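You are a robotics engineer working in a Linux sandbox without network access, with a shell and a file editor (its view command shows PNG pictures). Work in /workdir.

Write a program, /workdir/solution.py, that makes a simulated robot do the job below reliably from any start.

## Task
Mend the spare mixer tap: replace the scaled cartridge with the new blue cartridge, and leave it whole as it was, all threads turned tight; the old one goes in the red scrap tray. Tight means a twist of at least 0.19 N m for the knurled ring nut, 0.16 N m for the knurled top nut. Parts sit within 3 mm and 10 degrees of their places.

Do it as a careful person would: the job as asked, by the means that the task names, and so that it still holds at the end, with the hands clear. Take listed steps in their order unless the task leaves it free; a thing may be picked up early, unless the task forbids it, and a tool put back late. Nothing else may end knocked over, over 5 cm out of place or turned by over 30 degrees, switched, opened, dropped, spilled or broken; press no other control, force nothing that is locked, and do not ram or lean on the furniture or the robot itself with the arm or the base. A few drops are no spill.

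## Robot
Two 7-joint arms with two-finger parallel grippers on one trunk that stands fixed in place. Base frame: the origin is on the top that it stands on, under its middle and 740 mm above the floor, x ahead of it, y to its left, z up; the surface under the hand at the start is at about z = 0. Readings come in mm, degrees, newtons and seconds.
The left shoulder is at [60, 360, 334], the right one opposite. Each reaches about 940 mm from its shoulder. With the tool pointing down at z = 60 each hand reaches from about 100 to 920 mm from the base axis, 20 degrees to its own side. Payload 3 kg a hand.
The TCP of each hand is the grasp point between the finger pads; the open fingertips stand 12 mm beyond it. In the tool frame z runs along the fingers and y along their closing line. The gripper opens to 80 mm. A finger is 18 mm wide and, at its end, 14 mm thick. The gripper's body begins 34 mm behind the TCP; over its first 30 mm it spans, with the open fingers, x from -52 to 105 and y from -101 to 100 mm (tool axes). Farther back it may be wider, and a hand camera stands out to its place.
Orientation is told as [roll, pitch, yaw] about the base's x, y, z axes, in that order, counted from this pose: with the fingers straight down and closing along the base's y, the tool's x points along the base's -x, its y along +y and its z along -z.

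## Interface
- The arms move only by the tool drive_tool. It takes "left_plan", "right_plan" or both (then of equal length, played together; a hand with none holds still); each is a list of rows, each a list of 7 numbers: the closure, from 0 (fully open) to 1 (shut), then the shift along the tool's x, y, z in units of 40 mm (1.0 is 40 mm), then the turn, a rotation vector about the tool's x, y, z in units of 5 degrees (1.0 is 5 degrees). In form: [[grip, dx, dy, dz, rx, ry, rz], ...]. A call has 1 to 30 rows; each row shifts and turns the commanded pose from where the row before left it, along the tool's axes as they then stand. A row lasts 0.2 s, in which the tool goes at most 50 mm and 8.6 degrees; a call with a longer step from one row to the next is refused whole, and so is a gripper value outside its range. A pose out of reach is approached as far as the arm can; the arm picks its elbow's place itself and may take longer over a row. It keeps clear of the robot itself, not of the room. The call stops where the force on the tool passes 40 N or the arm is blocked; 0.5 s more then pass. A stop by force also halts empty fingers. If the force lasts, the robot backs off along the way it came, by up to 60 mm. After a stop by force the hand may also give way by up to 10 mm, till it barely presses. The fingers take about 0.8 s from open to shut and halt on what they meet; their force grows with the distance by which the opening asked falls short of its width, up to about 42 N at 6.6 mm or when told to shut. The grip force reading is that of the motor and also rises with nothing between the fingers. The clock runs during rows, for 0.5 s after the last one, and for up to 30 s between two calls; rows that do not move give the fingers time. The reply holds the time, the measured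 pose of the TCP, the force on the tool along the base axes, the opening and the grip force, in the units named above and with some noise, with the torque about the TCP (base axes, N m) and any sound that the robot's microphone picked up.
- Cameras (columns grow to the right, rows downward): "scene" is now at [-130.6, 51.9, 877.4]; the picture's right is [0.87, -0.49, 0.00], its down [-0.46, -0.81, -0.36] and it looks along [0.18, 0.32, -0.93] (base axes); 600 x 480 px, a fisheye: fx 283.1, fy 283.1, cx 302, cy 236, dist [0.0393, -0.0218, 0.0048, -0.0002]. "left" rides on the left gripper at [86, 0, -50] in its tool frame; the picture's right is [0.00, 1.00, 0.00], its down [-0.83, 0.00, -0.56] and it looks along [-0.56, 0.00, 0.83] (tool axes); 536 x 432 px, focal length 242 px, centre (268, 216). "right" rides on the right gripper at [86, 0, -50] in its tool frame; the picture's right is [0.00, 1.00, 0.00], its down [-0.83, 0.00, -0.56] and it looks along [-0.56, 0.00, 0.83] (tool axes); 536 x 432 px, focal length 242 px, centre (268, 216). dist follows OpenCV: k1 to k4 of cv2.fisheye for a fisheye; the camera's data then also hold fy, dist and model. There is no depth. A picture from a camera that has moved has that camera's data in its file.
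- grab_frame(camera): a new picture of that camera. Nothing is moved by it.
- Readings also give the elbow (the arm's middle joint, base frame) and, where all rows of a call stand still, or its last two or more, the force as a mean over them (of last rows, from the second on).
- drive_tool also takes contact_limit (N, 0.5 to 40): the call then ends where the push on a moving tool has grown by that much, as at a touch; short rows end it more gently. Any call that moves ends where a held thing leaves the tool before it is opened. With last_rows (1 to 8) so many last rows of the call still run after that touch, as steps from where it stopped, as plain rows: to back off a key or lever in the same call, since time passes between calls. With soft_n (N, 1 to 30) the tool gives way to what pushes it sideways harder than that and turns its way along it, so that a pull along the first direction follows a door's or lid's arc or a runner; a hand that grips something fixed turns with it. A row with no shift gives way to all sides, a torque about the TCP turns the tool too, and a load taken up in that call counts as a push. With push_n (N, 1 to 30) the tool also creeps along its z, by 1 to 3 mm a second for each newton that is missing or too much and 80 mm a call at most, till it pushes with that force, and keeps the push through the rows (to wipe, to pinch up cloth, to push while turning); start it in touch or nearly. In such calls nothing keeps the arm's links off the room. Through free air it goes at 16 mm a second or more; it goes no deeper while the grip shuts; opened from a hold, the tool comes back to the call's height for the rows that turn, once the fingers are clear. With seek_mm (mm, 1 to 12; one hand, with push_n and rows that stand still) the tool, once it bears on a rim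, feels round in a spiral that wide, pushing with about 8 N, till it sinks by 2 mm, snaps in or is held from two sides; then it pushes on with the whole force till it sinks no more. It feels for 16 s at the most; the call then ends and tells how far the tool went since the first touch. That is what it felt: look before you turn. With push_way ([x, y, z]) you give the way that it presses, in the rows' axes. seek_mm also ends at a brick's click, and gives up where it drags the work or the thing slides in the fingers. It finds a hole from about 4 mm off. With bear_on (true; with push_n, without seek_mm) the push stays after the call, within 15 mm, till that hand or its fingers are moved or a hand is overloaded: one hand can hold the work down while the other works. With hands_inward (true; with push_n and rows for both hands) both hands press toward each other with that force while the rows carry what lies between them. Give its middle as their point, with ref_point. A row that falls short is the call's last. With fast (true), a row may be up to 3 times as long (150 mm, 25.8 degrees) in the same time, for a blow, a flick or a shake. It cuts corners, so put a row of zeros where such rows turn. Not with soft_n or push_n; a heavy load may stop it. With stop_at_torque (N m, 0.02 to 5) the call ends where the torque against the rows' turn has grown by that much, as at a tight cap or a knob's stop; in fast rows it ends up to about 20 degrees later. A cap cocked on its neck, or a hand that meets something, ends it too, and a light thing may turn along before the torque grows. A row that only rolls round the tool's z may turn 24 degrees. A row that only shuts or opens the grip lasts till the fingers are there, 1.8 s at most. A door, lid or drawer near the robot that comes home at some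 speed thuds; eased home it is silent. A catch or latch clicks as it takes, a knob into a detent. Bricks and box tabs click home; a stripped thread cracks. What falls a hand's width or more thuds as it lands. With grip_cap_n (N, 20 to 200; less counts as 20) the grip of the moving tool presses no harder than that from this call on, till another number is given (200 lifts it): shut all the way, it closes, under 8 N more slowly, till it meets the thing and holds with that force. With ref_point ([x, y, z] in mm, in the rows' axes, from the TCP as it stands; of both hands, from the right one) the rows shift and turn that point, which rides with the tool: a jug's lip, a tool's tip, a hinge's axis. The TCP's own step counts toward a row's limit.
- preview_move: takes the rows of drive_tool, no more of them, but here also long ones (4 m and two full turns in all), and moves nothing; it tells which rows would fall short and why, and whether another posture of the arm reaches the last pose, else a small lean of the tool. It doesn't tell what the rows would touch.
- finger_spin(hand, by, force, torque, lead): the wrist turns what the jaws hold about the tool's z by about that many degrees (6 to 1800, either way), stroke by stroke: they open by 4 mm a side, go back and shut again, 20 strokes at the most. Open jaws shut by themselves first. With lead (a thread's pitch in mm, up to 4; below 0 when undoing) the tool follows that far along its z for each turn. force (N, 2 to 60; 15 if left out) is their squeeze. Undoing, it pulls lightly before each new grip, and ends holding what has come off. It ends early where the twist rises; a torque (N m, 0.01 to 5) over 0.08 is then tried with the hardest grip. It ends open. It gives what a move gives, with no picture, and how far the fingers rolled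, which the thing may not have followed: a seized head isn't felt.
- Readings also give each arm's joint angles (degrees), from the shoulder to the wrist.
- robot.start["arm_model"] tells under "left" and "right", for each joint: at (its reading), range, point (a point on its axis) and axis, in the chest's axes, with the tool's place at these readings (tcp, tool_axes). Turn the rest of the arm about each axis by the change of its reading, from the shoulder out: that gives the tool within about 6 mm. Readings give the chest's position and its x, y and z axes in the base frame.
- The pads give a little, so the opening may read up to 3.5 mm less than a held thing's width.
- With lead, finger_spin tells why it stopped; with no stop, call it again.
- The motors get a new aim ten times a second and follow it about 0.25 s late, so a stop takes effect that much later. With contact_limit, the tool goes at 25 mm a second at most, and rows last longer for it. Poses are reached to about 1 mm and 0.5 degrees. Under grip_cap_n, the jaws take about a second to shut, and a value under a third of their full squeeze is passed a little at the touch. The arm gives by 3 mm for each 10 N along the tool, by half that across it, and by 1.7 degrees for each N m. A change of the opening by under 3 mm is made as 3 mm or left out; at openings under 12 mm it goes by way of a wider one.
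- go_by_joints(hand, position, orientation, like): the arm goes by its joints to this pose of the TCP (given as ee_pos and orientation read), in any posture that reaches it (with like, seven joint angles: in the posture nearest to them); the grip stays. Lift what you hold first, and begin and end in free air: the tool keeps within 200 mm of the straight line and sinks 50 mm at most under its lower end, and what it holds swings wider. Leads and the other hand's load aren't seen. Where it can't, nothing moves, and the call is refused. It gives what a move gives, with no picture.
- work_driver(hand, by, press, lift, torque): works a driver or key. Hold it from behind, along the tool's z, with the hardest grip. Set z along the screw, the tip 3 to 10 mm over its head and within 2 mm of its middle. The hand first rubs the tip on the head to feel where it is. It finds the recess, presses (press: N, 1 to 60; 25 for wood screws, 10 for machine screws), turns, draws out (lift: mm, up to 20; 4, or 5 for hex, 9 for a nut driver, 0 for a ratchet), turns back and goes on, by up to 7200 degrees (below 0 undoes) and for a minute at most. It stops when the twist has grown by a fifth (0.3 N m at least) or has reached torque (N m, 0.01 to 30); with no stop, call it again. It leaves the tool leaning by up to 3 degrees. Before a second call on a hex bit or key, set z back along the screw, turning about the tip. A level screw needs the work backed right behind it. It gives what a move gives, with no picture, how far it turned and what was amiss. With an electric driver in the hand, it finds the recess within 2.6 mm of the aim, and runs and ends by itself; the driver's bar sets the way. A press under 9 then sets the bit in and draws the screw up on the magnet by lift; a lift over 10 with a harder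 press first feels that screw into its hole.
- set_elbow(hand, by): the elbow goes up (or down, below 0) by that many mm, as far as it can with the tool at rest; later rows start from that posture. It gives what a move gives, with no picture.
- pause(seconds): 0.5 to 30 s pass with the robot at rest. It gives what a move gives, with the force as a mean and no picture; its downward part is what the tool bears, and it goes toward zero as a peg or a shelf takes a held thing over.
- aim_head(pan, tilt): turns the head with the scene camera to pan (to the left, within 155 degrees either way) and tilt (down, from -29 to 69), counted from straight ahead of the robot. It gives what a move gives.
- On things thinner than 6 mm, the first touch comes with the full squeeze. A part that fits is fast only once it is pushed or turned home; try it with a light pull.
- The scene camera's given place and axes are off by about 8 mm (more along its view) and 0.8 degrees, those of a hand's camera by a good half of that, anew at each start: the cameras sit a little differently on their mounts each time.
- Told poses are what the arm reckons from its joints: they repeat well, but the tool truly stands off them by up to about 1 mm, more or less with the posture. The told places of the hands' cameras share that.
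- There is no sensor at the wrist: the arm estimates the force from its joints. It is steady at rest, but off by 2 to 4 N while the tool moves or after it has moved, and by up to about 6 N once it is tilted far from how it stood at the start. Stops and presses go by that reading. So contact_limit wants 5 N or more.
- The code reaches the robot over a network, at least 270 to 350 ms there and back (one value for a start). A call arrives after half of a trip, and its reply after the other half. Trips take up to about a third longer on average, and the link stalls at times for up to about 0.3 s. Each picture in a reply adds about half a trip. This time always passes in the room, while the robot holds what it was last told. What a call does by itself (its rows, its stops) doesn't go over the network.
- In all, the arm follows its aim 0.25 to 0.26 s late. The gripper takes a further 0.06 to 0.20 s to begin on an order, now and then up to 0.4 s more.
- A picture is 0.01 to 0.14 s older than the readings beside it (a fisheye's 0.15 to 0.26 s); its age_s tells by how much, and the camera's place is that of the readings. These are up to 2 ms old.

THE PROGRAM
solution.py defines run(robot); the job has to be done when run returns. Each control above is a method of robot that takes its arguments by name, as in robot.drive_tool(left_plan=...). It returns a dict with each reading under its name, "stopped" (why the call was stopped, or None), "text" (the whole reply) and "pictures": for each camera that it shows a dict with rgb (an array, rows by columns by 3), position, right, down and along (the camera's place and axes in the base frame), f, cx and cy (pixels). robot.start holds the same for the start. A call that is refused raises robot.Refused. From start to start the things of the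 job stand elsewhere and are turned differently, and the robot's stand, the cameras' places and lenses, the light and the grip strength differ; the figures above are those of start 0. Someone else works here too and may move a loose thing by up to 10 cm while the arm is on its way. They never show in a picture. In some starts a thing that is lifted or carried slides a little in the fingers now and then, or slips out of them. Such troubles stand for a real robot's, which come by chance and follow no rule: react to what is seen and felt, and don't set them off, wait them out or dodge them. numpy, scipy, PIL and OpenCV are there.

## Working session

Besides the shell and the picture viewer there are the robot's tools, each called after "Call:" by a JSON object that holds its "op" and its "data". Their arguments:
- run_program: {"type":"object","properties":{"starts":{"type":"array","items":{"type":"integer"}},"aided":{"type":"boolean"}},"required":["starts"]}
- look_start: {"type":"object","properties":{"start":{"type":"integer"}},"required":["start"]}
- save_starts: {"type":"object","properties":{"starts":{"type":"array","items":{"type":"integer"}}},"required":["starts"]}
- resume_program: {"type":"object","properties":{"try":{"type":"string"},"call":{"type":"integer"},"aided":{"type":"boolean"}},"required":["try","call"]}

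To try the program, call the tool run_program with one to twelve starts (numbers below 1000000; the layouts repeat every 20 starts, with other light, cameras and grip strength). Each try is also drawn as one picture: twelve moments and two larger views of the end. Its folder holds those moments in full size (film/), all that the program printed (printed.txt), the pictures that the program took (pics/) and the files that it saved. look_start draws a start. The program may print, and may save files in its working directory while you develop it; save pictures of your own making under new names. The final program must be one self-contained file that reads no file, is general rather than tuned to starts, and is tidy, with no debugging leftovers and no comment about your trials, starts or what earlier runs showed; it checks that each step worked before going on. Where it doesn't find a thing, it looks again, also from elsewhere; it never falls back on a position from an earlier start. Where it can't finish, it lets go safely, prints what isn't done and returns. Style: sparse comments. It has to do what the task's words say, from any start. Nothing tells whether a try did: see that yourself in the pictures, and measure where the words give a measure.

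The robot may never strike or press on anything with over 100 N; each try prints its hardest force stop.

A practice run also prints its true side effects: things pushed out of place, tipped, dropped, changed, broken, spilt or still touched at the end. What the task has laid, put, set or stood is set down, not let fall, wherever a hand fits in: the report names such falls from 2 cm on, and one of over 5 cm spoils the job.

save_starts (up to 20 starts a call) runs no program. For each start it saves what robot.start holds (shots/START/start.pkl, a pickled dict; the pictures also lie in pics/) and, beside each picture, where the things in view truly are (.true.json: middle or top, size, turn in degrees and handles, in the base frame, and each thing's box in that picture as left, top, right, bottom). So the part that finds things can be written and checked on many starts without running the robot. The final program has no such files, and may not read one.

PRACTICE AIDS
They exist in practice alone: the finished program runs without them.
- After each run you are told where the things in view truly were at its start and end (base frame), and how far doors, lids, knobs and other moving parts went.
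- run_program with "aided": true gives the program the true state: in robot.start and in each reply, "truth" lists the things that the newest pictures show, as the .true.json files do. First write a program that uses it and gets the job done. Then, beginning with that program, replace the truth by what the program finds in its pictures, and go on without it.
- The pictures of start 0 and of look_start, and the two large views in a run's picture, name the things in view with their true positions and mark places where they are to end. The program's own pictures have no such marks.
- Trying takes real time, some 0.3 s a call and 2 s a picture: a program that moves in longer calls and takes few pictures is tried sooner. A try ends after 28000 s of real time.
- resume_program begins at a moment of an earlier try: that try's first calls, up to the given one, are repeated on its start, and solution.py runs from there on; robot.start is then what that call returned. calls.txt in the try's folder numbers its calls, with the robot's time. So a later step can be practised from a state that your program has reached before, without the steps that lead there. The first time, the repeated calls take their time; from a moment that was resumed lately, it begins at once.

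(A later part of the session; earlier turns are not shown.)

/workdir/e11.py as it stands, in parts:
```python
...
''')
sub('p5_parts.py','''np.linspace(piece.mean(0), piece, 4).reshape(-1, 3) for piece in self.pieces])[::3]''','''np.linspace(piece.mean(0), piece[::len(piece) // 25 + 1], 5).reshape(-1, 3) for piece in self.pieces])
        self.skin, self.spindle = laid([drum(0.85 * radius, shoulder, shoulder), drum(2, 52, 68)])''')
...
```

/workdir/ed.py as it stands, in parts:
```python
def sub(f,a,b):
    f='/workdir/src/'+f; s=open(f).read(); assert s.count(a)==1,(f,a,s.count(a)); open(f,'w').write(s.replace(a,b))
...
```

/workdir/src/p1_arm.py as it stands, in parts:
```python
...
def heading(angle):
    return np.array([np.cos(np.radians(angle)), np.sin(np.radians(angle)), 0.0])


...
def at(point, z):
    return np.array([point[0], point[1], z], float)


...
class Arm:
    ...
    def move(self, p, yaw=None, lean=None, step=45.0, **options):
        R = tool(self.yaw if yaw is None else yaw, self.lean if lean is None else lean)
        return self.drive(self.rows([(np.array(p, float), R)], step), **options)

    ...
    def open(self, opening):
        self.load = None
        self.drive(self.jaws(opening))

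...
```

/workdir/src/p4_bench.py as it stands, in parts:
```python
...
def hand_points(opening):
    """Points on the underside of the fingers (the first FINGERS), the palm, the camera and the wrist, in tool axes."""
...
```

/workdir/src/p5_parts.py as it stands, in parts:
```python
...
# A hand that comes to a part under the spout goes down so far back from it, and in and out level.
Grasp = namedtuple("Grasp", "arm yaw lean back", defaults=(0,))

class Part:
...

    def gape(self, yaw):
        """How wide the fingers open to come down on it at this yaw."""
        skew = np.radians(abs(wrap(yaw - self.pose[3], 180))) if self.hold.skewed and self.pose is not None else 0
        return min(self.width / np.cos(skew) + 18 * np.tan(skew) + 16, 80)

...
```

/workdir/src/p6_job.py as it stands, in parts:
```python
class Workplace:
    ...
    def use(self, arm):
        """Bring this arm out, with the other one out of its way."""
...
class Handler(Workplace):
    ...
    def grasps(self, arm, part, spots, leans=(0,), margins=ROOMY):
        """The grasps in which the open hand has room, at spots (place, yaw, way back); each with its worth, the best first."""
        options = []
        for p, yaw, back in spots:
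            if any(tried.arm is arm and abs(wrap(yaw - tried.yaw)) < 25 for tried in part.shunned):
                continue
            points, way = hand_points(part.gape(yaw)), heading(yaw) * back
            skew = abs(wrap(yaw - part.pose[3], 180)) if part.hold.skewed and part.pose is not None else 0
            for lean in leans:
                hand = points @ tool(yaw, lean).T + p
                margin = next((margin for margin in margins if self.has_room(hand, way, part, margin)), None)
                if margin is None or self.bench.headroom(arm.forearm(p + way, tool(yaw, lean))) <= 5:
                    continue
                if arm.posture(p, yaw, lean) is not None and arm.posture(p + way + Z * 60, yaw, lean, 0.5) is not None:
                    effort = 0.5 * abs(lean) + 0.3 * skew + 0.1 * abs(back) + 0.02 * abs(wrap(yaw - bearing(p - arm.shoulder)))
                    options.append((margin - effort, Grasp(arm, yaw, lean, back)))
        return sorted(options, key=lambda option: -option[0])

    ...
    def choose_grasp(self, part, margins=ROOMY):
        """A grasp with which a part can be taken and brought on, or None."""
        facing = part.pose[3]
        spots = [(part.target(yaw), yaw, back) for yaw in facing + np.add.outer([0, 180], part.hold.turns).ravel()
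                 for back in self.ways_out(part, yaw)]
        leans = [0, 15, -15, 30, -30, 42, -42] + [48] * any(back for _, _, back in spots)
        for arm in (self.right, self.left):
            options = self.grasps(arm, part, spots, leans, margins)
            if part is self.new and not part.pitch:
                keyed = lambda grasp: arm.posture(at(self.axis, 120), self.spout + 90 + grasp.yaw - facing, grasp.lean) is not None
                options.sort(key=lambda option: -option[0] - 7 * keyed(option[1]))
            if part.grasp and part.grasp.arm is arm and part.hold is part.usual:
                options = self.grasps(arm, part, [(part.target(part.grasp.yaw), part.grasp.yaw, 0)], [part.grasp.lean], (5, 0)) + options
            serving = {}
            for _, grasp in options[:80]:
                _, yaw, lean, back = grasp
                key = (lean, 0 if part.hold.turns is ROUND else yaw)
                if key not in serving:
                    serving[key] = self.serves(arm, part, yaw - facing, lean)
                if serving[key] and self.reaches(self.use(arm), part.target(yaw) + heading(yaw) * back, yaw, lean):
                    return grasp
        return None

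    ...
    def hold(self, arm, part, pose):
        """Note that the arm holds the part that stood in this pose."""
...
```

```bash
cd /workdir && sed -n 400,720p src/p6_job.py
```

```text
                    return grasp
        return None

    def shut(self, arm, part, force=200):
        before = arm.opening
        arm.drive(arm.jaws(0), grip_cap_n=force)
        return part.width - 2.5 < arm.opening < (before - 8 if part.hold.skewed else part.width + 2.5)

    def hold(self, arm, part, pose):
        """Note that the arm holds the part that stood in this pose."""
        if part.hold.skewed:
            facing = pose[3] + wrap(arm.yaw - pose[3], 180)
            pose = np.r_[at(arm.p - part.spot(arm.yaw, facing), pose[2]), facing]
        part.offset, part.turn = arm.R.T @ (pose[:3] - arm.p) * [1, 0, 1], arm.R.T @ rot(Z * pose[3])
        arm.load, part.hang, part.raised, part.shunned = part, arm.p[2] - pose[2], 0.0, []
        part.sure = part.fallen = part.hidden = False
        self.mark(part, None)
        note("hold", part, arm)

    def seize(self, part, grasp):
        """Come down on a part, take hold and lift it a little; false where that did not work."""
        arm, yaw, lean, back = grasp
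        tips = 12 * np.cos(np.radians(lean)) + 9 * np.sin(np.radians(abs(lean)))
        p, way = part.target(yaw) + Z * max(tips + 2 - part.grip, 0), heading(yaw) * back
        pose, above = part.pose, arm.aim_p
        if arm.feel(p + way + Z * 3, 5, 9) or back and arm.feel(p + Z * 3, 4, 9):
            part.shunned.append(grasp)
        else:
            arm.settle(p, tool(yaw, lean))
            if self.shut(arm, part):
                self.hold(arm, part, pose)
                if not any(arm.feel(goal, 5, 25) for goal in [p + Z * 4, p + way + Z * 4] * bool(back) + [p + way + Z * 25]):
                    return True
                arm.move(at(arm.aim_p, p[2]))
                part.shunned.append(grasp)
                self.mark(part, pose)
            arm.open(min(max(arm.opening, part.width) + 16, 80))
        arm.move(at(above, arm.aim_p[2]))
        arm.move(above)
        return False

    def pick(self, part, grasp):
        """Go over a part, see that it is still there, and take it; false where it is not."""
        arm, yaw, lean, back = grasp
        self.use(arm).open(part.gape(yaw))
        if not self.arrives(arm, part.target(yaw) + heading(yaw) * back + Z * 60, yaw, lean):
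            part.shunned.append(grasp)
            return False
        seen = self.spy([arm.look()], part)
        if seen is not None:
            off, turned = gap(seen, part.pose), abs(wrap(seen[3] - part.pose[3]))
            if off > 6 or part is not self.nut and not part.pitch and (off > 2 or turned > 4 or not part.grasp):
                self.mark(part, seen)
            there = off < 6 and turned < 8
        else:
            # The hand's own view may be blocked: trust a part that was found unmoved after the last such miss.
            there, part.hidden = part.hidden, True
        if there and self.seize(part, grasp):
            return True
        part.sure = False
        return False

    def draw_out(self, part, margins):
        """Move a hemmed-in part to a free place by one of its spare holds; false where there is no way."""
        try:
            for part.hold in part.holds[part.pitch][1:]:
                grasp = self.choose_grasp(part, margins)
                if grasp:
                    part.held(grasp.yaw - part.pose[3], grasp.lean)
                    place = self.free_place(grasp.arm, part, grasp.lean)
                    note("draw_out", part.name, str((part.hold[:3], margins, grasp[1:], place)))
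                    if place:
                        if self.pick(part, grasp):
                            self.lay_aside(grasp.arm, part, place)
                        part.sure, part.grasp = False, None
                        return True
            return False
        finally:
            if not self.worker.load:
                part.hold = part.usual

    def meeting(self, giver, part):
        """How the other hand can take a part, held as it fell, from its top side, or None.

        Gives that hand's turn and lean against the part, its pose in the giver's axes, and the postures they start from."""
        taker, hold = self.arms[giver is self.left], part.holds[0][0]
        upright = part.turn @ part.axes
        spot = part.carried(part.foot + part.axes @ Z * (hold.grip + 1.5))
        square = bearing(upright.T @ Y) - 90 * (part.hold.turns is not ROUND)
        giving, taking = hand_points(part.width + 16), hand_points(hold.width + 16)
        for lean, turn, tilt in product((0, 15, -15, 30, -30, 42, -42), (square, square + 180), (30, 55, 5)):
            R = upright @ tool(turn, lean)
            points = np.array([taking @ R.T + spot - R[:, 2] * way for way in (0, 20, 40)])
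            apart = np.linalg.norm(points[:, :, None] - giving, axis=3)
            apart[:, :FINGERS, :FINGERS] = np.inf
            if apart.min() < 13:
                continue
            across = unit(Z - R[:, 2])
            between = unit(np.cross(np.cross(across, Z + R[:, 2] + X * 0.01), across))
            way, down = unit(taker.shoulder - giver.shoulder), rot(Y * -tilt) @ -Z
            frame = np.array([way, down, np.cross(way, down)]).T @ [across, between, np.cross(across, between)]
            postures = [arm.solve(self.MEETING - axes[:, 2] * back, axes, -30 * np.sign(arm.shoulder[1]), 0, 0.6)
                        for back in (110, 0) for arm, axes in ((giver, frame), (taker, frame @ R))]
            if all(q is not None for q in postures):
                return turn, lean, spot, R, postures[:2]
        return None

    def turn_over(self, giver, part):
        """Stand up a part that is held as it fell, by passing it to the other hand."""
        plan = self.meeting(giver, part)
        if plan is None:
            return self.lay_aside(giver, part)
        turn, lean, spot, R, postures = plan
        taker, hold = self.arms[giver is self.left], part.holds[0][0]
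        leans, reached = {giver: giver.lean, taker: lean}, []
        note("plan", part.name, part.pitch, giver.side, giver.lean, turn, lean, postures[0], postures[1])
        self.use(self.left).swing(self.waiting(self.left), -25, 0, 380)
        taker.open(hold.width + 16)
        with suppress(Dropped):
            for arm, q in zip(leans, postures):
                arm.take_posture(q)
                reached.append((arm, arm.aim_p))
            giver.settle(giver.aim_p + giver.aim_R[:, 2] * 110, giver.aim_R)
            p, R = giver.p + giver.R @ spot, giver.R @ R
            taker.settle(p - R[:, 2] * 50, R)
            if taker.thrust(50, 5, contact_limit=9):
                taker.settle(p, R)
                taker.drive(taker.jaws(0), grip_cap_n=200)
                note("handover", taker.opening, giver.opening, taker.force, giver.force)
                if abs(taker.opening - hold.width) < 3:
                    giver.open(min(giver.opening + 16, 80))
                    part.lie(0)
                    part.held(turn, lean)
                    taker.load = part
                else:
                    taker.open(min(max(taker.opening, hold.width) + 16, 80))
        for arm, p in sorted(reached, key=lambda entry: bool(entry[0].load)):
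            with suppress(Dropped):
                arm.follow([(p, arm.aim_R)])
        for arm in self.arms:
            p = self.waiting(arm)
            postures = (arm.posture(p, bearing(p - arm.shoulder) + twist, leans[arm] * bool(arm.load), 0.25) for twist in (0, 90, -90, 180))
            with suppress(Dropped):
                arm.take_posture(next(q for q in postures if q is not None))
        for arm in self.arms:
            if arm.load:
                self.lay_aside(self.use(arm), part)
        part.sure, part.fallen = False, True

    def ready(self, part):
        """Find a part, stand it up and bring it into the open as far as needed; gives the grasp to take it with."""
        for _ in range(12):
            if not part.sure or part is self.nut:
                self.search(part)
            for margins in (self.ROOMY, self.NARROW):
                grasp = self.choose_grasp(part, margins)
                note("choice", part.name, part.pitch, margins, str(grasp and grasp[1:]))
                if grasp or self.draw_out(part, margins):
                    break
            else:
                break
            if grasp and (part is self.old or not part.pitch):
                return grasp
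            if grasp and self.pick(part, grasp):
                self.turn_over(grasp.arm, part)
        raise Failed(f"the {part.name} lies where it cannot be taken")

    def take(self, part):
        """Pick a part up from the bench, upright; gives the arm that holds it."""
        for _ in range(8):
            grasp = self.ready(part)
            if self.pick(part, grasp):
                return grasp.arm
        raise Failed(f"the {part.name} could not be picked up")

    def free_place(self, arm, part, lean):
        """The tool's place and yaw that put a part on a free place near the tap, with room for its usual hold, or None."""
        bench, fingers, usual = self.bench, hand_points(part.width + 16), part.usual
        touch, low = (-(points @ tool(0, lean).T)[:, 2].min() for points in (part.carried(), fingers))
        if low > touch + 10:
            return None
        if part.hold is not usual:
            turn = bearing(part.turn[1]) - 90
            turn -= wrap(turn, 180) * (usual.turns is not ROUND)
            fingers = np.r_[fingers, part.carried(hand_points(usual.width + 16) @ tool(turn).T + [usual.shift, 0, usual.grip])]
        free = bench.heights(part.width / 2 + 5, part.name)[::2, ::2] == 0
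        places = np.c_[bench.xy[::2, ::2][free], np.full(free.sum(), max(touch, low + 1.5))]
        cost, reach, left = (np.linalg.norm((places - point)[:, :2], axis=1) for point in (self.axis, arm.shoulder, self.left.shoulder))
        cost += 9 * np.maximum((430 if arm is self.right else 300) - reach, 0) + 9 * np.maximum(reach - 730, 0)
        cost += 3 * np.maximum(215 - left, 0) + arm.cramped(places) ** 2 / 13
        cost[places[:, 0] > 570] = np.inf
        order = np.argsort(cost)[:1200]
        places, cost = places[order], cost[order]
        yaws = np.arange(0, 360, 15)
        costs = np.full((len(yaws), len(places)), np.inf)
        for row, yaw in zip(costs, yaws):
            R = tool(yaw, lean)
            hand, foot = places[:, None] + fingers @ R.T, places[:, None] + part.carried() @ R.T
            clear = bench.headroom(arm.forearm(places, R)) > 20
            for margin in (8, 15, 25):
                bare = bench.under(foot, min(margin + 4, 18), part.name).max(1) == 0
                fits = clear & bare & (bench.room(hand, margin, part.name) > 5)
                row[fits] = cost[fits] - 3 * margin
        for _ in range(400):
            row, column = np.unravel_index(costs.argmin(), costs.shape)
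            if not np.isfinite(costs[row, column]):
                break
            p, yaw = places[column], yaws[row]
            if self.reaches(arm, p, yaw, lean):
                return p, yaw
            costs[np.ix_(np.abs(wrap(yaws - yaw)) < 20, np.linalg.norm(places - p, axis=1) < 22)] = np.inf
        return None

    def parking(self, arm, part, lean):
        place = self.free_place(arm, part, lean)
        if place is None:
            raise Failed(f"there is no room for the {part.name}")
        return place

    def share_out(self):
        """Choose a place on the bench for each part that comes off, the largest first."""
        self.bench.put("scrap", placed([drum(20, 0, 78)], self.tray))
        self.places = {}
        for part in (self.lever, self.dome, self.ring, self.nut):
            p, yaw = self.places[part] = self.parking(self.right, part, 0)
            fingers = box(-10, 10, -part.width / 2 - 22, part.width / 2 + 22, 0, 1)
            self.bench.put(f"place of {part.name}", placed(part.pieces + [fingers], np.r_[at(p, 0), yaw]))
        self.bench.put("scrap", [])

    def set_down(self, arm, part, p, yaw):
        """Lower the held part till it stands at p, and let go; false where something else was in the way."""
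        above, slack = arm.aim_p, 25 if part.hold.skewed else 16 if part is self.lever else 10
        note("carry", part, arm)
        if arm.feel(p + Z * slack, 5, 9) or not arm.feel(p - Z * 7, 1.5):
            arm.move(above)
            return False
        note("down", part, arm, p)
        self.mark(part, np.r_[at(arm.p + arm.R @ part.offset, self.floor(p)), bearing(arm.R @ part.turn[:, 0])])
        arm.open(min(max(arm.opening + 8, part.width + 14), 80))
        part.grasp = Grasp(arm, yaw, arm.lean)
        arm.move(p + Z * 60)
        seen = self.spy([arm.look()], part, 15)
        part.sure = seen is not None and gap(seen, part.pose) < 6
        return True

    def lay_aside(self, arm, part, place=None):
        """Stand the held part on the bench: at the place given where that is still free, else at another."""
        self.bench.put(f"place of {part.name}", [])
        for attempt in range(3):
            if attempt or not place or self.bench.under(place[0], part.width / 2 + 4) > 0 or not self.grasps(arm, part, [(*place, 0)], [arm.lean]):
                place = self.parking(arm, part, arm.lean)
            p, yaw = place
            if self.arrives(arm, p + Z * 60, yaw, arm.lean) and self.set_down(arm, part, p, yaw):
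                return part.sure or self.search(part)
            self.bench.put(f"in the way of {part.name} {attempt}", [drum(40, 0, 80) + at(p, 0)])
        raise Failed(f"the {part.name} could not be set down")


class Mender(Handler):
    """The work at the tap. A hand's twist is its turn from the line of its arm; it grows as a nut is tightened."""

    STROKE, TIGHT_END, LOOSE_END = 264.0, 92.0, -172.0

    def over_tap(self, opening, twist=None, height=175):
        arm = self.use(self.right)
        if gap(arm.aim_p, self.axis) > 5 or abs(arm.lean) > 1:
            self.go(arm, at(self.axis, height), self.azimuth - (self.TIGHT_END if twist is None else twist))
        else:
            arm.move(at(self.axis, max(height, arm.aim_p[2])))
        arm.drive(arm.jaws(opening) + (arm.roll(twist - self.twist()) if twist is not None else []))
        return arm

    def twist(self):
        return wrap(self.azimuth - self.right.yaw + 40) - 40

    def standing(self, part, press=7):
        """How high above its seat the fingertips feel a part on the tap, or None where it is not there."""
        arm = self.over_tap(part.probe, height=200 if part in (self.old, self.new) else 175)
        home = part.seat + part.height + 12 + self.level
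        if not arm.feel(at(self.axis, home + 6), 5, 9):
            arm.feel(at(self.axis, home - 4), 1.2, 7)
        if arm.p[2] < home - 2.5:
            arm.move(at(self.axis, 175))
            return None
        if press > 7:
            arm.feel(at(self.axis, home - 14), 1.5, press)
            note("press", part, arm)
        part.raised = arm.p[2] - home
        note("standing", part.name, part.raised)
        arm.move(at(self.axis, max(175, arm.p[2] + 15)))
        return part.raised

    def feel_tap(self):
        """Find the tap's axis by gripping the top nut from two sides, and its height by touching it."""
        nut, self.level = self.nut, 0.0
        arm = self.over_tap(nut.width + 14, self.TIGHT_END - 90)
        for twist in (self.TIGHT_END - 90, self.TIGHT_END):
            arm.move(at(self.axis, 160))
            arm.move(arm.aim_p, self.azimuth - twist)
            arm.settle(at(self.axis, nut.seat + nut.grip + 0.5), tool(self.azimuth - twist))
            if not self.shut(arm, nut):
                raise Failed("the top nut was missed")
            arm.drive(arm.still(4))
            across = arm.R[:, 1] * [1, 1, 0]
            self.axis = self.axis + across * (across @ (arm.p - self.axis))
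            arm.open(nut.width + 14)
        self.level = self.standing(nut) or 0.0
        note("axis", self.axis - self.tap[:3])

    def regrip(self, part, z, twist, force=200):
        """Let go of a part on the tap, turn the hand to this twist and take hold again."""
        arm = self.right
        rows = arm.jaws(part.width + 12) + arm.rows([(at(self.axis, z), tool(arm.yaw))]) + arm.roll(twist - self.twist())
        arm.settle(at(self.axis, z), tool(self.azimuth - twist), rows)
        if not self.shut(arm, part, force):
            raise Failed(f"the {part.name} was missed")

    def unscrew(self, part, strokes):
        """Undo a nut; from so many strokes on, try with a light pull whether it has come off."""
        pitch, z = (1.0, 147.3) if part is self.nut else (1.5, 110.8)
        advance = pitch * self.STROKE / 360
```

```bash
cd /workdir && sed -n 720,1030p src/p6_job.py; cat src/dev2.py src/x9.py
```

```text
        advance = pitch * self.STROKE / 360
        arm = self.over_tap(part.width + 12, self.TIGHT_END)
        for stroke in range(1, 12):
            self.regrip(part, z, self.TIGHT_END)
            arm.drive(arm.roll(-self.STROKE, -advance) + arm.still(2))
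            if stroke >= strokes:
                before = arm.p[2]
                arm.drive(arm.rows([(arm.aim_p + Z * 3, arm.aim_R)]) + arm.still(3))
                if arm.p[2] - before > 2.0 and not arm.feel(arm.aim_p + Z * 14, 4, 10):
                    return self.hold(arm, part, np.r_[arm.p - Z * part.grip, 0])
            z = min(z + advance, part.rest + part.grip) if part is self.nut else z
        raise Failed(f"the {part.name} does not come off")

    def lever_angle(self):
        """The bearing of the lever, seen from straight above the tap."""
        self.over_tap(80)
        views = self.views_of(self.axis, 3 if self.lever.fallen else 2, 0, ((235, 0), (280, 0)))
        angles = self.spout + (np.arange(0, 360, 4) if self.lever.fallen else np.arange(-12, 13, 3))
        angle, share = bar_angle(views, at(self.axis, self.lever.seat + self.lever.raised - 2), angles)
        note("bar", self.lever, None, np.r_[0, 0, 0, angle], share)
        return angle if share > 0.3 else self.spout

    def lift_off(self, part):
        """Take hold of a part that lies loose or is pushed onto the tap, and draw it up."""
        arm, yaw, lean = self.use(self.right), self.azimuth - self.TIGHT_END, 0
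        facing = self.spout + 90 if part is not self.lever else self.lever_angle() if part.fallen else self.spout
        self.mark(part, np.r_[at(self.axis, part.seat + part.raised), facing])
        if part is self.lever:
            yaw = next(yaw for yaw in facing + np.array([0, 180]) if arm.posture(at(self.axis, 150), yaw) is not None)
        elif part is not self.dome:
            self.chart_tap(None)
            arm, yaw, lean, _ = self.choose_grasp(part) or (arm, yaw, lean, 0)
        self.go(self.use(arm), at(self.axis, 175 + part.raised), yaw, lean)
        arm.open(part.width + 14)
        if not self.seize(part, Grasp(arm, yaw, lean)):
            raise Failed(f"the {part.name} was missed")

    def clear_tap(self, arm, part):
        self.chart_tap({self.nut: self.lever, self.lever: self.dome, self.dome: self.ring, self.ring: self.new}.get(part))
        arm.move(at(arm.aim_p, part.grip + (118 if part in (self.old, self.new) else 158)))
        if arm is self.right and abs(arm.lean) < 1 and self.twist() < -100:
            arm.drive(arm.roll(-40 - self.twist()))

    def fell_on_tap(self, part):
        """After a drop: true where the part is on the tap, else it is looked for."""
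        note("dropped", part, self.worker)
        self.worker.move(at(self.worker.aim_p, max(self.worker.aim_p[2], 120)))
        if not part.pitch and gap(part.pose, self.axis) < 130 and self.standing(part) is not None:
            self.chart_tap(part)
            return True
        with suppress(Failed):
            self.search(part)
        return False

    def remove(self, part, strokes=0):
        """Take a part off the tap and stand it on the bench."""
        for _ in range(4):
            try:
                if part in (self.nut, self.ring):
                    self.unscrew(part, strokes)
                else:
                    self.lift_off(part)
                self.clear_tap(self.worker, part)
                return self.lay_aside(self.worker, part, self.places.pop(part, None))
            except Dropped:
                strokes = 1
                if not self.fell_on_tap(part):
                    return
        raise Failed(f"the {part.name} keeps slipping")

    def find_tray(self, views):
        """Correct the tray's pose by new pictures; true where it has stayed in its place."""
        rough, score = spot(views, "red", 10, 55, 35, self.tray, 130)
        starts = [self.tray] + [np.r_[rough, yaw] for yaw in (0, 45, 90, 135)]
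        pose, share = locate(views, TRAY, "red", starts, [10, 10, 0, 30], (10, 6, 3, 2))
        note("tray", views, pose, self.tray, score, share)
        stayed = gap(pose, self.tray) < 10
        if share > 0.15:
            self.tray = pose
            self.bench.put("tray", placed(TRAY_SHELL, pose))
        return stayed and share > 0.15

    def bin_old(self, arm):
        old = self.old
        for _ in range(4):
            for p, yaw in islice(self.goals(arm, old, 0, arm.lean), 80):
                if self.reaches(arm, p, yaw, arm.lean) and self.arrives(arm, p + Z * 80, yaw, arm.lean):
                    break
            else:
                self.lay_aside(arm, old)
                arm = self.take(old)
                continue
            if self.find_tray([arm.look()]) and self.set_down(arm, old, p, yaw):
                return
            self.find_tray(self.views_of(self.tray))
        raise Failed("the old cartridge could not be put in the tray")

    def binned(self):
        return self.old.pose is not None and self.floor(self.old.pose[:3]) == 4

    def scrap(self, inside=True):
        """Draw the old cartridge out, or take it from where it lies, and set it down in the tray."""
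        for _ in range(4):
            try:
                if inside:
                    self.lift_off(self.old)
                    self.clear_tap(self.worker, self.old)
                else:
                    self.take(self.old)
                return self.bin_old(self.worker)
            except Dropped:
                inside = self.fell_on_tap(self.old)
            except Failed:
                if self.binned():
                    return
                raise
        raise Failed("the old cartridge keeps slipping")

    def check_tray(self):
        """See that the old cartridge is still in the tray."""
        self.find_tray(self.search(self.old))
        if not self.binned():
            self.scrap(False)

    def lower(self, arm, part):
        """Lower the held part till it touches; gives how high above its rest it is then."""
        arm.feel(at(arm.aim_p, part.rest + part.hang - 3.5), 2, 7)
        note("lower", part, arm)
        return arm.p[2] - part.hang - part.rest

    def fit_on(self, arm, part):
        """Put the held part on the tap and let go; false, with the part still held, where it does not go on."""
        turn, lean = arm.yaw - bearing(arm.aim_R @ part.turn[:, 0]), arm.lean
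        for p, yaw in self.goals(arm, part, turn, lean):
            above = at(self.axis, 113 if part is self.new else 155) - tool(yaw, lean) @ part.offset
            if self.reaches(arm, p, yaw, lean) and self.arrives(arm, above + Z * 3, yaw, lean):
                break
        else:
            return False
        arm.settle(above, tool(yaw, lean))
        note("carry", part, arm)
        height = self.lower(arm, part)
        for _ in range(3):
            if height < 2 or part is self.new and height < 22:
                break
            arm.push(arm.still(2), 8, seek_mm=5)
            note("seek", part, arm)
            arm.move(arm.aim_p + Z)
            height, before = self.lower(arm, part), height
            if before - height < 1.5:
                break
        for twiddle in (4, -4, 8, -8) if part is self.lever else ():
            if 9 < height < 22:
                arm.move(arm.aim_p + Z * 2, yaw + twiddle)
                height = self.lower(arm, part)
        too_high = height > (9 if part is self.lever else part.entry - part.rest - 3)
        if too_high and not arm.feel(arm.aim_p + Z * 8, 2, 12):
            arm.move(above + Z * 3)
            return False
        part.pose = np.r_[at(self.axis, part.rest + height), arm.yaw - turn]
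        arm.open(part.width + 12)
        arm.move(at(arm.aim_p, 175))
        return True

    def seat_cartridge(self):
        """Turn the cartridge, where its lug lies on the tap's rim, till it drops into the slot."""
        new = self.new
        for attempt in range(4):
            height = self.standing(new)
            if height is None or height < 3:
                return height is not None
            new.pose = np.r_[at(self.axis, new.seat + height), new.pose[3]]
            if attempt:
                new.pose[3] = lug_angle(self.views_of(self.axis), new.pose)
            turn = wrap(self.spout + 90 - new.pose[3])
            arm = self.over_tap(new.width + 12, turn / 2 - 40)
            self.regrip(new, new.pose[2] + new.grip, turn / 2 - 40)
            for twiddle in (0, 11, -11, 22, -22, 33, -33):
                arm.move(at(self.axis, new.pose[2] + new.grip + 2.5))
                arm.drive(arm.roll(twiddle - turn / 2 - 40 - self.twist()))
                if self.lower(arm, new) < 5:
                    break
            arm.open(new.width + 12)
        return False

    def resists(self, twist):
        """Turn on slowly, three times; true where the nut stops the hand with this twist more often than not."""
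        arm = self.right
        stops = [not arm.drive(arm.roll(33, 0, 3), stop_at_torque=twist) for _ in range(3)]
        note("torque", str(stops), self.twist())
        return sum(stops) >= 2

    def screw(self, part):
        """Run a nut down briskly, then slowly till it proves tight in two grips running."""
        pitch, strokes, angle, lowest, force, need = (1.0, 5, 264, 147.3, 200, 0.16) if part is self.nut else (1.5, 4, 240, 111.8, 28, 0.19)
        arm, z, proofs = self.over_tap(part.width + 12), part.rest + part.grip, 0
        for stroke in range(strokes):
            self.regrip(part, z, self.LOOSE_END, force)
            if stroke == 0:
                arm.move(arm.aim_p - Z * 1.5)
            arm.drive(arm.roll(angle, pitch * angle / 360) + arm.still(2))
            z = max(z - pitch * angle / 360, lowest)
        for _ in range(7):
            self.regrip(part, lowest, self.LOOSE_END, force)
            watch = {"stop_at_torque": 0.35} if part is self.ring else {}
            arm.drive(arm.roll(160, 0.3 * pitch, 6 if watch else 10), **watch)
            proofs = proofs + 1 if self.resists(need + 0.08) else 0
            if proofs == 2:
                break
        arm.open(part.width + 12)
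        return proofs == 2

    def make_fast(self, part):
        """Bring a part that lies on the tap home, and feel whether it is."""
        if part is self.new:
            return self.seat_cartridge()
        if part in (self.nut, self.ring) and not self.screw(part):
            return False
        height = self.standing(part, 28 if part is self.dome else 7)
        return height is not None and height < 2 and not (part is self.lever and part.fallen)

    def centre_lever(self):
        """Turn the lever, which the tightening drags along within its play, back over the spout."""
        lever, arm = self.lever, self.right
        for _ in range(2):
            off = wrap(self.lever_angle() - self.spout)
            if abs(off) < 1.7:
                return
            yaw = next(yaw for yaw in self.spout + np.array([0, 180]) if arm.posture(at(self.axis, 150), yaw) is not None)
            self.go(arm, at(self.axis, 175), yaw)
            arm.open(lever.width + 14)
            arm.settle(at(self.axis, lever.seat + lever.grip + 1), tool(yaw))
            if self.shut(arm, lever, 20):
                arm.drive(arm.roll(off, 0, 0.7) + arm.still(2), stop_at_torque=0.4)
            arm.open(lever.width + 14)

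    def rescue(self):
        """See to the parts that have been dropped, while the tap is low and leaves most room."""
        for part in (self.ring, self.dome, self.lever, self.nut):
            if part.grasp is None:
                try:
                    self.ready(part)
                except Failed:
                    if self.worker.load:
                        raise

    def install(self, part):
        for _ in range(5):
            try:
                arm = self.take(part)
                if not self.fit_on(arm, part):
                    self.lay_aside(arm, part)
                    continue
            except Dropped:
                if not self.fell_on_tap(part):
                    continue
            self.chart_tap(part)
            if self.make_fast(part):
                part.fallen = False
                return self.mark(part, None)
            self.remove(part, 1)
        raise Failed(f"the {part.name} did not go on")

    def steps(self):
        yield "finding the things of the job", self.survey
        yield "choosing places for the parts", self.share_out
        yield "feeling the tap", self.feel_tap
        for part, strokes in ((self.nut, 5), (self.lever, 0), (self.dome, 0), (self.ring, 4)):
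            yield f"taking off the {part.name}", partial(self.remove, part, strokes)
        yield "putting the old cartridge in the tray", self.scrap
        yield "standing dropped parts up", self.rescue
        for part in (self.new, self.ring, self.dome, self.lever, self.nut):
            yield f"fitting the {part.name}", partial(self.install, part)
        yield "setting the lever straight", self.centre_lever
        yield "checking the tray", self.check_tray

    def withdraw(self):
        """Set down what is still held, and lift the open hand clear."""
        arm = self.worker
        if arm.load:
            with suppress(Failed, self.robot.Refused):
                self.lay_aside(arm, arm.load)
        with suppress(Failed, self.robot.Refused):
            if arm.load:
                arm.feel(at(arm.aim_p, 5), 3, 7)
        with suppress(Failed, self.robot.Refused):
            arm.open(min(arm.opening + 12, 80))
            arm.move(at(arm.aim_p, max(arm.aim_p[2], 220)))


def run(robot):
    mender = Mender(robot)
    steps = list(mender.steps())
    try:
        while steps:
            steps[0][1]()
            steps.pop(0)
        print("The tap is mended.")
    except (Failed, robot.Refused) as trouble:
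        print(f"Stopped: {trouble}. Not done:", "; ".join(name for name, _ in steps))
    finally:
        mender.withdraw()


TN = {'top nut': 'knurled top nut', 'lever': 'loose chrome lever', 'dome': 'chrome dome', 'ring nut': 'knurled ring nut', 'old cartridge': 'scaled cartridge', 'new cartridge': 'blue cartridge'}
NOTES = []
def _truth(name):
    for e in reversed(JOB[0].robot.log):
        if e['call'] == 'grab_frame':
            return next((t for t in e['reply'].get('truth', []) if t['name'] == name), None)
def _foot(part):
    t = _truth(TN[part.name])
    if not t: return None
    c = np.array(t['centre'], float)
    if part.name == 'lever': c -= heading(t['yaw'] + 180) * 40
    if 'cartridge' in part.name: c -= heading(t['yaw'] - 90) * 1.5
    return c, t['yaw'], t['tilt']
def _extra(r): return ' | '.join(l for l in r['text'].split('\n') if l and not l.startswith(('left_', 'right_', 'chest', 'head', 'clock', 'left joints', 'right joints', 'stops so')))
def note(kind, *a):
    f = lambda x: np.round(np.array(x, float), 1)
    if kind == 'spy':
        part, views, found = a; t = _foot(part)
        s = f"{part.name} v{len(views)} " + ' '.join(f"{e[0]:.2f}p{e[2]}" + (f"e{f((e[1][:2] - t[0][:2]))}" if t else '') for e in found[:3]) + (f" moved{gap(t[0], part.pose):.0f} tilt{t[2]}" if t else ' notruth')
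    elif kind in ('bar', 'lug'):
        part, views, pose, share = a; t = _foot(part)
        s = f"{pose[3]:.0f} err {wrap(pose[3] - t[1] - (180 if kind == 'bar' else -90)) if t else 999:.0f} {share:.2f}"
    elif kind in ('hold', 'carry', 'dropped'):
        part, arm = a; txt = _extra(arm.reply) if kind == 'dropped' else ''
        View(JOB[0].robot.grab_frame(camera=arm.side)["pictures"][arm.side], arm); t = _foot(part)
        s = f"{part.name} {arm.side[0]} at{f(arm.p)} lean{arm.lean:.0f} w{arm.opening:.1f} " + (f"inhand{f(arm.R.T @ (t[0] - arm.p))} tilt{t[2]} " if t else '') + txt
    elif kind == 'down':
        part, arm, p = a; s = f"{part.name} {arm.p[2] - p[2]:.1f}"
    elif kind in ('lower', 'seek', 'press'):
        part, arm = a; s = f"{part.name} h{arm.p[2] - part.hang - part.rest:.1f} d{f(arm.p[:2] - JOB[0].axis[:2])} F{f(arm.force)} " + (_extra(arm.reply) if kind != 'lower' else '')
    elif kind == 'tray':
        views, pose, old, score, share = a; t = _truth('red scrap tray') or _truth('mend scrap')
        s = f"v{len(views)} shift{gap(pose, old):.0f} err{f(pose[:2] - t['centre'][:2]) if t else ''} {score:.2f} {share:.2f}"
    else:
        s = ' '.join(str(np.round(x, 2)) if not isinstance(x, str) else x for x in a)
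    NOTES.append(f"{len(JOB[0].robot.log)} {kind} {s}")
    open('notes.txt', 'w').write('\n'.join(NOTES) + '\n')


SLIPS = {'top nut': 1, 'lever': 1, 'dome': 1, 'ring nut': 1, 'old cartridge': 1, 'new cartridge': 1}
_drive = Arm.drive
def _slip(self, rows, **o):
    part = self.load
    stack = [f.name for f in traceback.extract_stack()]
    if part and SLIPS.get(part.name) and 'follow' in stack and len(rows) > 3 and 'ready' not in stack and not part.pitch:
        SLIPS[part.name] -= 1
        rng = np.random.default_rng(int(abs(JOB[0].tap[0] * 1000)) + len(JOB[0].robot.log))
        k = int(rng.integers(3, min(len(rows), 9) + 1))
        rows = [list(r) for r in rows[:k]]
        for r in rows[-2:]: r[0] = 1 - (part.width + 10) / 80
        self.load = None
        _drive(self, rows, **o)
        self.load = part
        return _drive(self, self.jaws(0))
    return _drive(self, rows, **o)
Arm.drive = _slip
def _try(self, part, fn):
    try:
        fn(); note("OK", part.name, str(_foot(part)))
    except Failed as e:
        note("FAIL", part.name, str(e), str(part.pose), str(_foot(part)))
        if self.worker.load: self.worker.open(80)
        self.worker.move(at(self.worker.aim_p, 200))
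        return False
    return True
def _steps(self):
    def job():
        self.survey(); self.share_out(); self.feel_tap()
        lost = [part for part, strokes in ((self.nut, 5), (self.lever, 0), (self.dome, 0), (self.ring, 4)) if not _try(self, part, lambda: self.remove(part, strokes))]
        _try(self, self.old, self.scrap)
        for part in (self.ring, self.dome, self.lever, self.nut):
            if part not in lost: _try(self, part, lambda: self.lay_aside(self.take(part), part))
        _try(self, self.new, lambda: self.install(self.new))
    yield "test", job
Mender.steps = _steps
```

```bash
cd /workdir && cat t40.py; cat ed.py; cat sim.py
```

```text
from t33 import *
import t33
def ld(k):
    m=load(k); m.bench.put('spout',placed(SPOUT,m.tap)); m.reaches=lambda arm,p,yaw,lean=0:gap(p,m.left.shoulder)>175; return m
def can(m,part):
    for lv,margins in enumerate((m.ROOMY,m.NARROW)):
        for h,part.hold in enumerate(part.holds[part.pitch]):
            g=m.choose_grasp(part,margins)
            if g and h:
                part.held(g.yaw-part.pose[3],g.lean)
                if not m.free_place(g.arm,part,g.lean): g=None
            if g: part.hold=part.usual; return lv,h,g.lean,g.back
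    part.hold=part.usual
def f(k):
    m=ld(k); rng=np.random.default_rng(k); out={}
    for key,part,pitch in (('nut',m.nut,180),('dome',m.dome,0),('ring',m.ring,0),('lever',m.lever,0),('lever180',m.lever,180),('old90',m.old,90),('new90',m.new,90)):
        home=part.pose; part.lie(pitch); res=[]
        for j in range(N):
            while True:
                pose=landing(m,part,rng,m.tray if home is None else home,part.pieces) if MODE=='drop' else landing(m,part,rng,m.axis+heading(m.spout)*200,part.pieces)
                cov=m.by_spout(placed([part.points],pose)[0]).any()
                if cov or MODE=='drop': break
            m.mark(part,pose); t=time.time(); r=can(m,part); res.append((r,cov,time.time()-t,k,((pose[:3]-m.axis)@rot(Z*m.spout)).round(),round(wrap(pose[3]-m.spout))))
        out[key]=res; part.lie(0); m.mark(part,home)
    return out
def landing(m,part,rng,goal,pieces):
    while True:
        c=m.axis+(at(goal,0)-m.axis)*rng.uniform(0,1)+at(rng.normal(0,45,2),0); yaw=rng.uniform(0,360)
        pts=placed([part.points],np.r_[c,yaw])[0]; fl=m.floor(c); u=m.bench.under(pts,0,part.name,'spout')
        if u.max()<=fl+0.5 and (fl<17 or m.floor(pts).mean()>12) and not (m.by_spout(pts)&(pts[:,2]+fl>47)).any(): return np.r_[at(c,fl),yaw]
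MODE=sys.argv[1] if len(sys.argv)>1 else 'drop'; N=int(sys.argv[2]) if len(sys.argv)>2 else 3
if __name__=='__main__':
    with Pool(2) as p: R=p.map(f,[0,1,2,3,4,5,6,7,8,9,10,11,13,14,15,16,17,18,19])
    pickle.dump(R,open(f'cov_{MODE}.pkl','wb'))
    from collections import Counter
    for key in R[0]:
        M=[x for r in R for x in r[key]]; print(key,'ok %.2f'%np.mean([x[0] is not None for x in M]),'cov',sum(x[1] for x in M),'covok',sum(x[1] and x[0] is not None for x in M),'t %.1f/%.1f'%(np.mean([x[2] for x in M]),max(x[2] for x in M)),dict(Counter(x[0][:2] for x in M if x[0])))
def sub(f,a,b):
    f='/workdir/src/'+f; s=open(f).read(); assert s.count(a)==1,(f,a,s.count(a)); open(f,'w').write(s.replace(a,b))
def cut(f,a,b,new):
    f='/workdir/src/'+f; s=open(f).read(); assert s.count(a)==1,(f,a,s.count(a)); i=s.index(a); j=s.index(b,i+1); open(f,'w').write(s[:i]+new+s[j:])
"""offline Mender built from a survey log (previews always pass)"""
from off import *
import off
off.note=lambda *a:None
def mender(n):
    A,V,D=views_log(n); V=[v for v in V.values() if 'survey' in v.stack]
    rb=A['left'].robot; rb.preview_move=lambda **k:{'text':''}
    m=Mender(rb); m.left,m.right=m.arms=[A['left'],A['right']]; m.worker=m.right
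    it=iter(V); m.station=lambda *a,**k:(next(it),next(it)); m.park_left=lambda:None
    m.right.swing=lambda *a:None; m.right.look=lambda:next(it)
    m.survey(); m.right.sync(); return m,V,D
def col(H):
    im=cv2.applyColorMap(np.clip(H*255/300,0,255).astype(np.uint8),cv2.COLORMAP_TURBO)[...,::-1].copy(); im[H==0]=255
    return im[::-1,::-1][:,20:-10]
if __name__=='__main__':
    ims=[]
    for n in sys.argv[1:]:
        t=time.time(); m,V,D=mender(n); t1=time.time(); m.share_out(); print(n,round(t1-t,1),round(time.time()-t1,1),{p.name:(np.round(v[0][:2]),v[1]) for p,v in m.places.items()})
        try:
            m.ring.lie(180); print('  tumble',m.free_place(m.right,m.ring,[0,-33,11,48]))
        except Failed as e: print(e)
        ims.append(col(m.bench.heights(1)))
    mont(ims,3,1.9)
```

```bash
cd /workdir && cat > e12.py <<'EOF'
from ed import *
sub('p5_parts.py','Grasp = namedtuple("Grasp", "arm yaw lean back", defaults=(0,))','Grasp = namedtuple("Grasp", "arm yaw lean back play", defaults=(0, 16))')
sub('p5_parts.py','    def gape(self, yaw):\n        """How wide the fingers open to come down on it at this yaw."""','    def gape(self, yaw, play):\n        """How wide the fingers open to come down on it at this yaw, with so much play."""')
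sub('p5_parts.py','18 * np.tan(skew) + 16, 80)','18 * np.tan(skew) + play, 80)')
sub('p6_job.py','''        options = []
        for p, yaw, back in spots:''','''        options, play = [], 16 if margins[0] > 0 else 8
        for p, yaw, back in spots:''')
sub('p6_job.py','hand_points(part.gape(yaw)), heading(yaw) * back','hand_points(part.gape(yaw, play)), heading(yaw) * back')
sub('p6_job.py','Grasp(arm, yaw, lean, back)))','Grasp(arm, yaw, lean, back, play)))')
sub('p6_job.py','''        leans = [0, 15, -15, 30, -30, 42, -42] + [48] * any(back for _, _, back in spots)
''','''        leans = [0, 15, -15, 30, -30, 42, -42] + [48] * (margins is self.NARROW or any(back for _, _, back in spots))
''')
sub('p6_job.py','                _, yaw, lean, back = grasp\n','                _, yaw, lean, back, _ = grasp\n')
sub('p6_job.py','(before - 8 if part.hold.skewed','(before - 5 if part.hold.skewed')
sub('p6_job.py','''        arm, yaw, lean, back = grasp
        tips =''','''        arm, yaw, lean, back, play = grasp
        tips =''')
sub('p6_job.py','''            arm.open(min(max(arm.opening, part.width) + 16, 80))
        arm.move(at(above''','''            arm.open(min(max(arm.opening, part.width) + play, 80))
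        arm.move(at(above''')
sub('p6_job.py','''        arm, yaw, lean, back = grasp
        self.use(arm).open(part.gape(yaw))''','''        arm, yaw, lean, back, play = grasp
        self.use(arm).open(part.gape(yaw, play))''')
sub('p6_job.py','arm, yaw, lean, _ = self.choose_grasp(part) or (arm, yaw, lean, 0)','arm, yaw, lean = (self.choose_grasp(part) or (arm, yaw, lean))[:3]')
EOF
python e12.py && ./b.sh dev1.py dev2.py && time python t40.py drop 3
```

```text
1985 ../solution.py
nut ok 0.89 cov 4 covok 1 t 0.8/2.5 {(0, 0): 22, (1, 0): 20, (1, 1): 6, (0, 1): 2, (0, 2): 1}
dome ok 0.88 cov 8 covok 3 t 0.7/3.8 {(0, 0): 33, (0, 2): 3, (1, 0): 8, (0, 1): 3, (1, 1): 3}
ring ok 0.56 cov 17 covok 0 t 0.8/2.4 {(1, 0): 11, (0, 0): 15, (1, 2): 1, (0, 2): 2, (1, 1): 3}
lever ok 0.79 cov 6 covok 0 t 0.9/2.3 {(0, 0): 23, (1, 2): 2, (1, 1): 1, (0, 1): 12, (0, 2): 4, (1, 0): 3}
lever180 ok 0.61 cov 7 covok 1 t 0.9/2.3 {(1, 0): 1, (0, 1): 15, (0, 2): 4, (0, 0): 11, (1, 2): 1, (1, 1): 3}
old90 ok 0.40 cov 24 covok 4 t 0.8/2.1 {(0, 2): 6, (1, 3): 5, (1, 1): 1, (0, 1): 3, (1, 2): 6, (0, 3): 2}
new90 ok 0.68 cov 12 covok 1 t 1.0/2.0 {(1, 0): 4, (0, 3): 3, (0, 2): 20, (0, 0): 5, (1, 2): 3, (1, 3): 3, (0, 1): 1}
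real	2m54.799s
user	5m34.342s
sys	0m1.793s
```

```bash
cd /workdir && cp -r src old/src_c10a
python -m pyflakes solution.py 2>&1 | head
```

```text
python3.13: No module named pyflakes
```

Call:
{"op": "run_program", "data": {"starts": [96,141,116,150], "aided": true}}

```text
start 96: the program ran to its end; ended at 1012 s after 570 calls; force stops 0; side effects: none; picture: runs/042_start96/film.png
truly, at the start (base frame, mm): blue cartridge middle [380.0, -20.0, 36.0], turned -36.0 degrees; loose chrome lever middle [282.0, 85.0, 125.0], turned -90.0 degrees; chrome dome middle [282.0, 45.0, 103.0], turned -90.0 degrees; knurled top nut middle [282.0, 45.0, 141.0], turned -90.0 degrees; mend scrap top [151.0, 208.0, 4.0], turned 8.0 degrees; vent tube middle [462.0, -93.0, 51.0], turned 90.0 degrees; vent tube middle [462.0, -155.0, 51.0], turned 90.0 degrees; vent tube middle [462.0, -217.0, 51.0], turned 90.0 degrees; tap leaflet middle [534.0, 196.0, 133.0], turned -90.0 degrees; vent stand middle [462.0, -155.0, 23.0], turned -90.0 degrees; green baby bottle middle [357.0, -100.0, 55.0], turned -70.0 degrees; pan support middle [347.0, 600.0, 22.0], turned -70.0 degrees; yellow baby bottle middle [357.0, -183.0, 55.0], turned -50.0 degrees; baby bottle leaflet middle [631.0, -405.0, 133.0], turned -90.0 degrees
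truly, at the end (base frame, mm): loose chrome lever middle [282.0, 84.0, 125.0], turned -91.0 degrees; chrome dome middle [282.0, 45.0, 103.0], turned -90.0 degrees; knurled top nut middle [282.0, 45.0, 141.0], turned 122.0 degrees; scaled cartridge middle [151.0, 205.0, 40.0], turned -29.0 degrees; red scrap tray middle [151.0, 208.0, 13.0], turned 8.0 degrees; yellow hood middle [247.0, -93.0, 23.0], turned 90.0 degrees; green baby bottle middle [357.0, -100.0, 55.0], turned -70.0 degrees; pink collar middle [247.0, -171.0, 10.0], turned 90.0 degrees; yellow baby bottle middle [357.0, -183.0, 55.0], turned -50.0 degrees; vent tube middle [462.0, -93.0, 51.0], turned 90.0 degrees; tap leaflet middle [534.0, 196.0, 133.0], turned -90.0 degrees; teat middle [247.0, -249.0, 19.0], turned 90.0 degrees
The tap is mended.

start 141: the program ran to its end; ended at 900 s after 511 calls; force stops 0; side effects: none; picture: runs/042_start141/film.png
truly, at the start (base frame, mm): blue cartridge middle [155.0, 164.0, 36.0], turned 70.0 degrees; loose chrome lever middle [282.0, 85.0, 125.0], turned -90.0 degrees; chrome dome middle [282.0, 45.0, 103.0], turned -90.0 degrees; knurled top nut middle [282.0, 45.0, 141.0], turned -90.0 degrees; mend scrap top [282.0, 285.0, 4.0], turned -90.0 degrees; vent tube middle [462.0, -93.0, 51.0], turned 90.0 degrees; vent tube middle [462.0, -155.0, 51.0], turned 90.0 degrees; vent tube middle [462.0, -217.0, 51.0], turned 90.0 degrees; green baby bottle middle [357.0, -100.0, 55.0], turned -70.0 degrees; vent stand middle [462.0, -155.0, 23.0], turned -90.0 degrees; yellow baby bottle middle [357.0, -183.0, 55.0], turned -50.0 degrees; tap leaflet middle [529.0, 230.0, 133.0], turned -97.0 degrees; yellow hood middle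 [247.0, -93.0, 23.0], turned 90.0 degrees; pan support middle [347.0, 600.0, 22.0], turned -70.0 degrees; pink collar middle [247.0, -171.0, 10.0], turned 90.0 degrees
truly, at the end (base frame, mm): loose chrome lever middle [282.0, 84.0, 125.0], turned -90.0 degrees; chrome dome middle [282.0, 45.0, 103.0], turned -91.0 degrees; knurled top nut middle [282.0, 45.0, 141.0], turned 128.0 degrees; scaled cartridge middle [279.0, 283.0, 40.0], turned -83.0 degrees; mend scrap top [282.0, 285.0, 4.0], turned -90.0 degrees; tap leaflet middle [529.0, 230.0, 133.0], turned -97.0 degrees; red scrap tray middle [282.0, 285.0, 13.0], turned -90.0 degrees; pan support middle [347.0, 600.0, 22.0], turned -70.0 degrees; vent tube middle [462.0, -93.0, 51.0], turned 90.0 degrees; green baby bottle middle [357.0, -100.0, 55.0], turned -70.0 degrees; yellow hood middle [247.0, -93.0, 23.0], turned 90.0 degrees; coffee pot ring middle [172.0, 610.0, 6.0], turned 90.0 degrees
The tap is mended.

start 116: the program ran to its end; ended at 967 s after 537 calls; force stops 0; side effects: none; picture: runs/042_start116/film.png
truly, at the start (base frame, mm): blue cartridge middle [380.0, -20.0, 36.0], turned -36.0 degrees; loose chrome lever middle [282.0, 85.0, 125.0], turned -90.0 degrees; chrome dome middle [282.0, 45.0, 103.0], turned -90.0 degrees; knurled top nut middle [282.0, 45.0, 141.0], turned -90.0 degrees; mend scrap top [151.0, 208.0, 4.0], turned 8.0 degrees; vent tube middle [462.0, -93.0, 51.0], turned 90.0 degrees; vent tube middle [462.0, -155.0, 51.0], turned 90.0 degrees; vent tube middle [462.0, -217.0, 51.0], turned 90.0 degrees; tap leaflet middle [533.0, 196.0, 133.0], turned -90.0 degrees; vent stand middle [462.0, -155.0, 23.0], turned -90.0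 degrees; green baby bottle middle [357.0, -100.0, 55.0], turned -70.0 degrees; yellow baby bottle middle [357.0, -183.0, 55.0], turned -50.0 degrees; baby bottle leaflet middle [631.0, -405.0, 133.0], turned -90.0 degrees; yellow hood middle [247.0, -93.0, 23.0], turned 90.0 degrees; pink collar middle [247.0, -171.0, 10.0], turned 90.0 degrees; pan support middle [347.0, 600.0, 22.0], turned -70.0 degrees
truly, at the end (base frame, mm): loose chrome lever middle [283.0, 84.0, 125.0], turned -91.0 degrees; chrome dome middle [282.0, 45.0, 103.0], turned -99.0 degrees; knurled top nut middle [282.0, 45.0, 141.0], turned 129.0 degrees; scaled cartridge middle [152.0, 205.0, 40.0], turned -29.0 degrees; red scrap tray middle [151.0, 208.0, 13.0], turned 8.0 degrees; yellow hood middle [247.0, -93.0, 23.0], turned 90.0 degrees; green baby bottle middle [357.0, -100.0, 55.0], turned -70.0 degrees; pink collar middle [247.0, -171.0, 10.0], turned 90.0 degrees; yellow baby bottle middle [357.0, -183.0, 55.0], turned -50.0 degrees; vent tube middle [462.0, -93.0, 51.0], turned 90.0 degrees; tap leaflet middle [533.0, 196.0, 133.0], turned -90.0 degrees
The tap is mended.

start 150: the program ran to its end; ended at 957 s after 545 calls; force stops 0; side effects: none; picture: runs/042_start150/film.png
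truly, at the start (base frame, mm): blue cartridge middle [199.0, 222.0, 36.0], turned -51.0 degrees; loose chrome lever middle [232.0, 135.0, 125.0], turned -90.0 degrees; chrome dome middle [232.0, 95.0, 103.0], turned -90.0 degrees; knurled top nut middle [232.0, 95.0, 141.0], turned -90.0 degrees; mend scrap top [232.0, 335.0, 4.0], turned -90.0 degrees; vent tube middle [412.0, -43.0, 51.0], turned 90.0 degrees; tap leaflet middle [580.0, 278.0, 133.0], turned -89.0 degrees; vent tube middle [412.0, -105.0, 51.0], turned 90.0 degrees; vent tube middle [412.0, -167.0, 51.0], turned 90.0 degrees; vent stand middle [412.0, -105.0, 23.0], turned -90.0 degrees; green baby bottle middle [307.0, -50.0, 55.0], turned -70.0 degrees; red scrap tray middle [232.0, 335.0, 13.0], turned -90.0 degrees; pan support middle [297.0, 650.0, 22.0], turned -70.0 degrees
truly, at the end (base frame, mm): loose chrome lever middle [232.0, 134.0, 125.0], turned -90.0 degrees; chrome dome middle [232.0, 95.0, 103.0], turned -90.0 degrees; knurled top nut middle [232.0, 95.0, 141.0], turned 121.0 degrees; scaled cartridge middle [230.0, 319.0, 40.0], turned -23.0 degrees; mend scrap top [232.0, 335.0, 4.0], turned -90.0 degrees; red scrap tray middle [232.0, 335.0, 13.0], turned -90.0 degrees; tap leaflet middle [580.0, 278.0, 133.0], turned -89.0 degrees; pan support middle [297.0, 650.0, 22.0], turned -70.0 degrees; coffee pot ring middle [122.0, 660.0, 6.0], turned 90.0 degrees
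The tap is mended.
```

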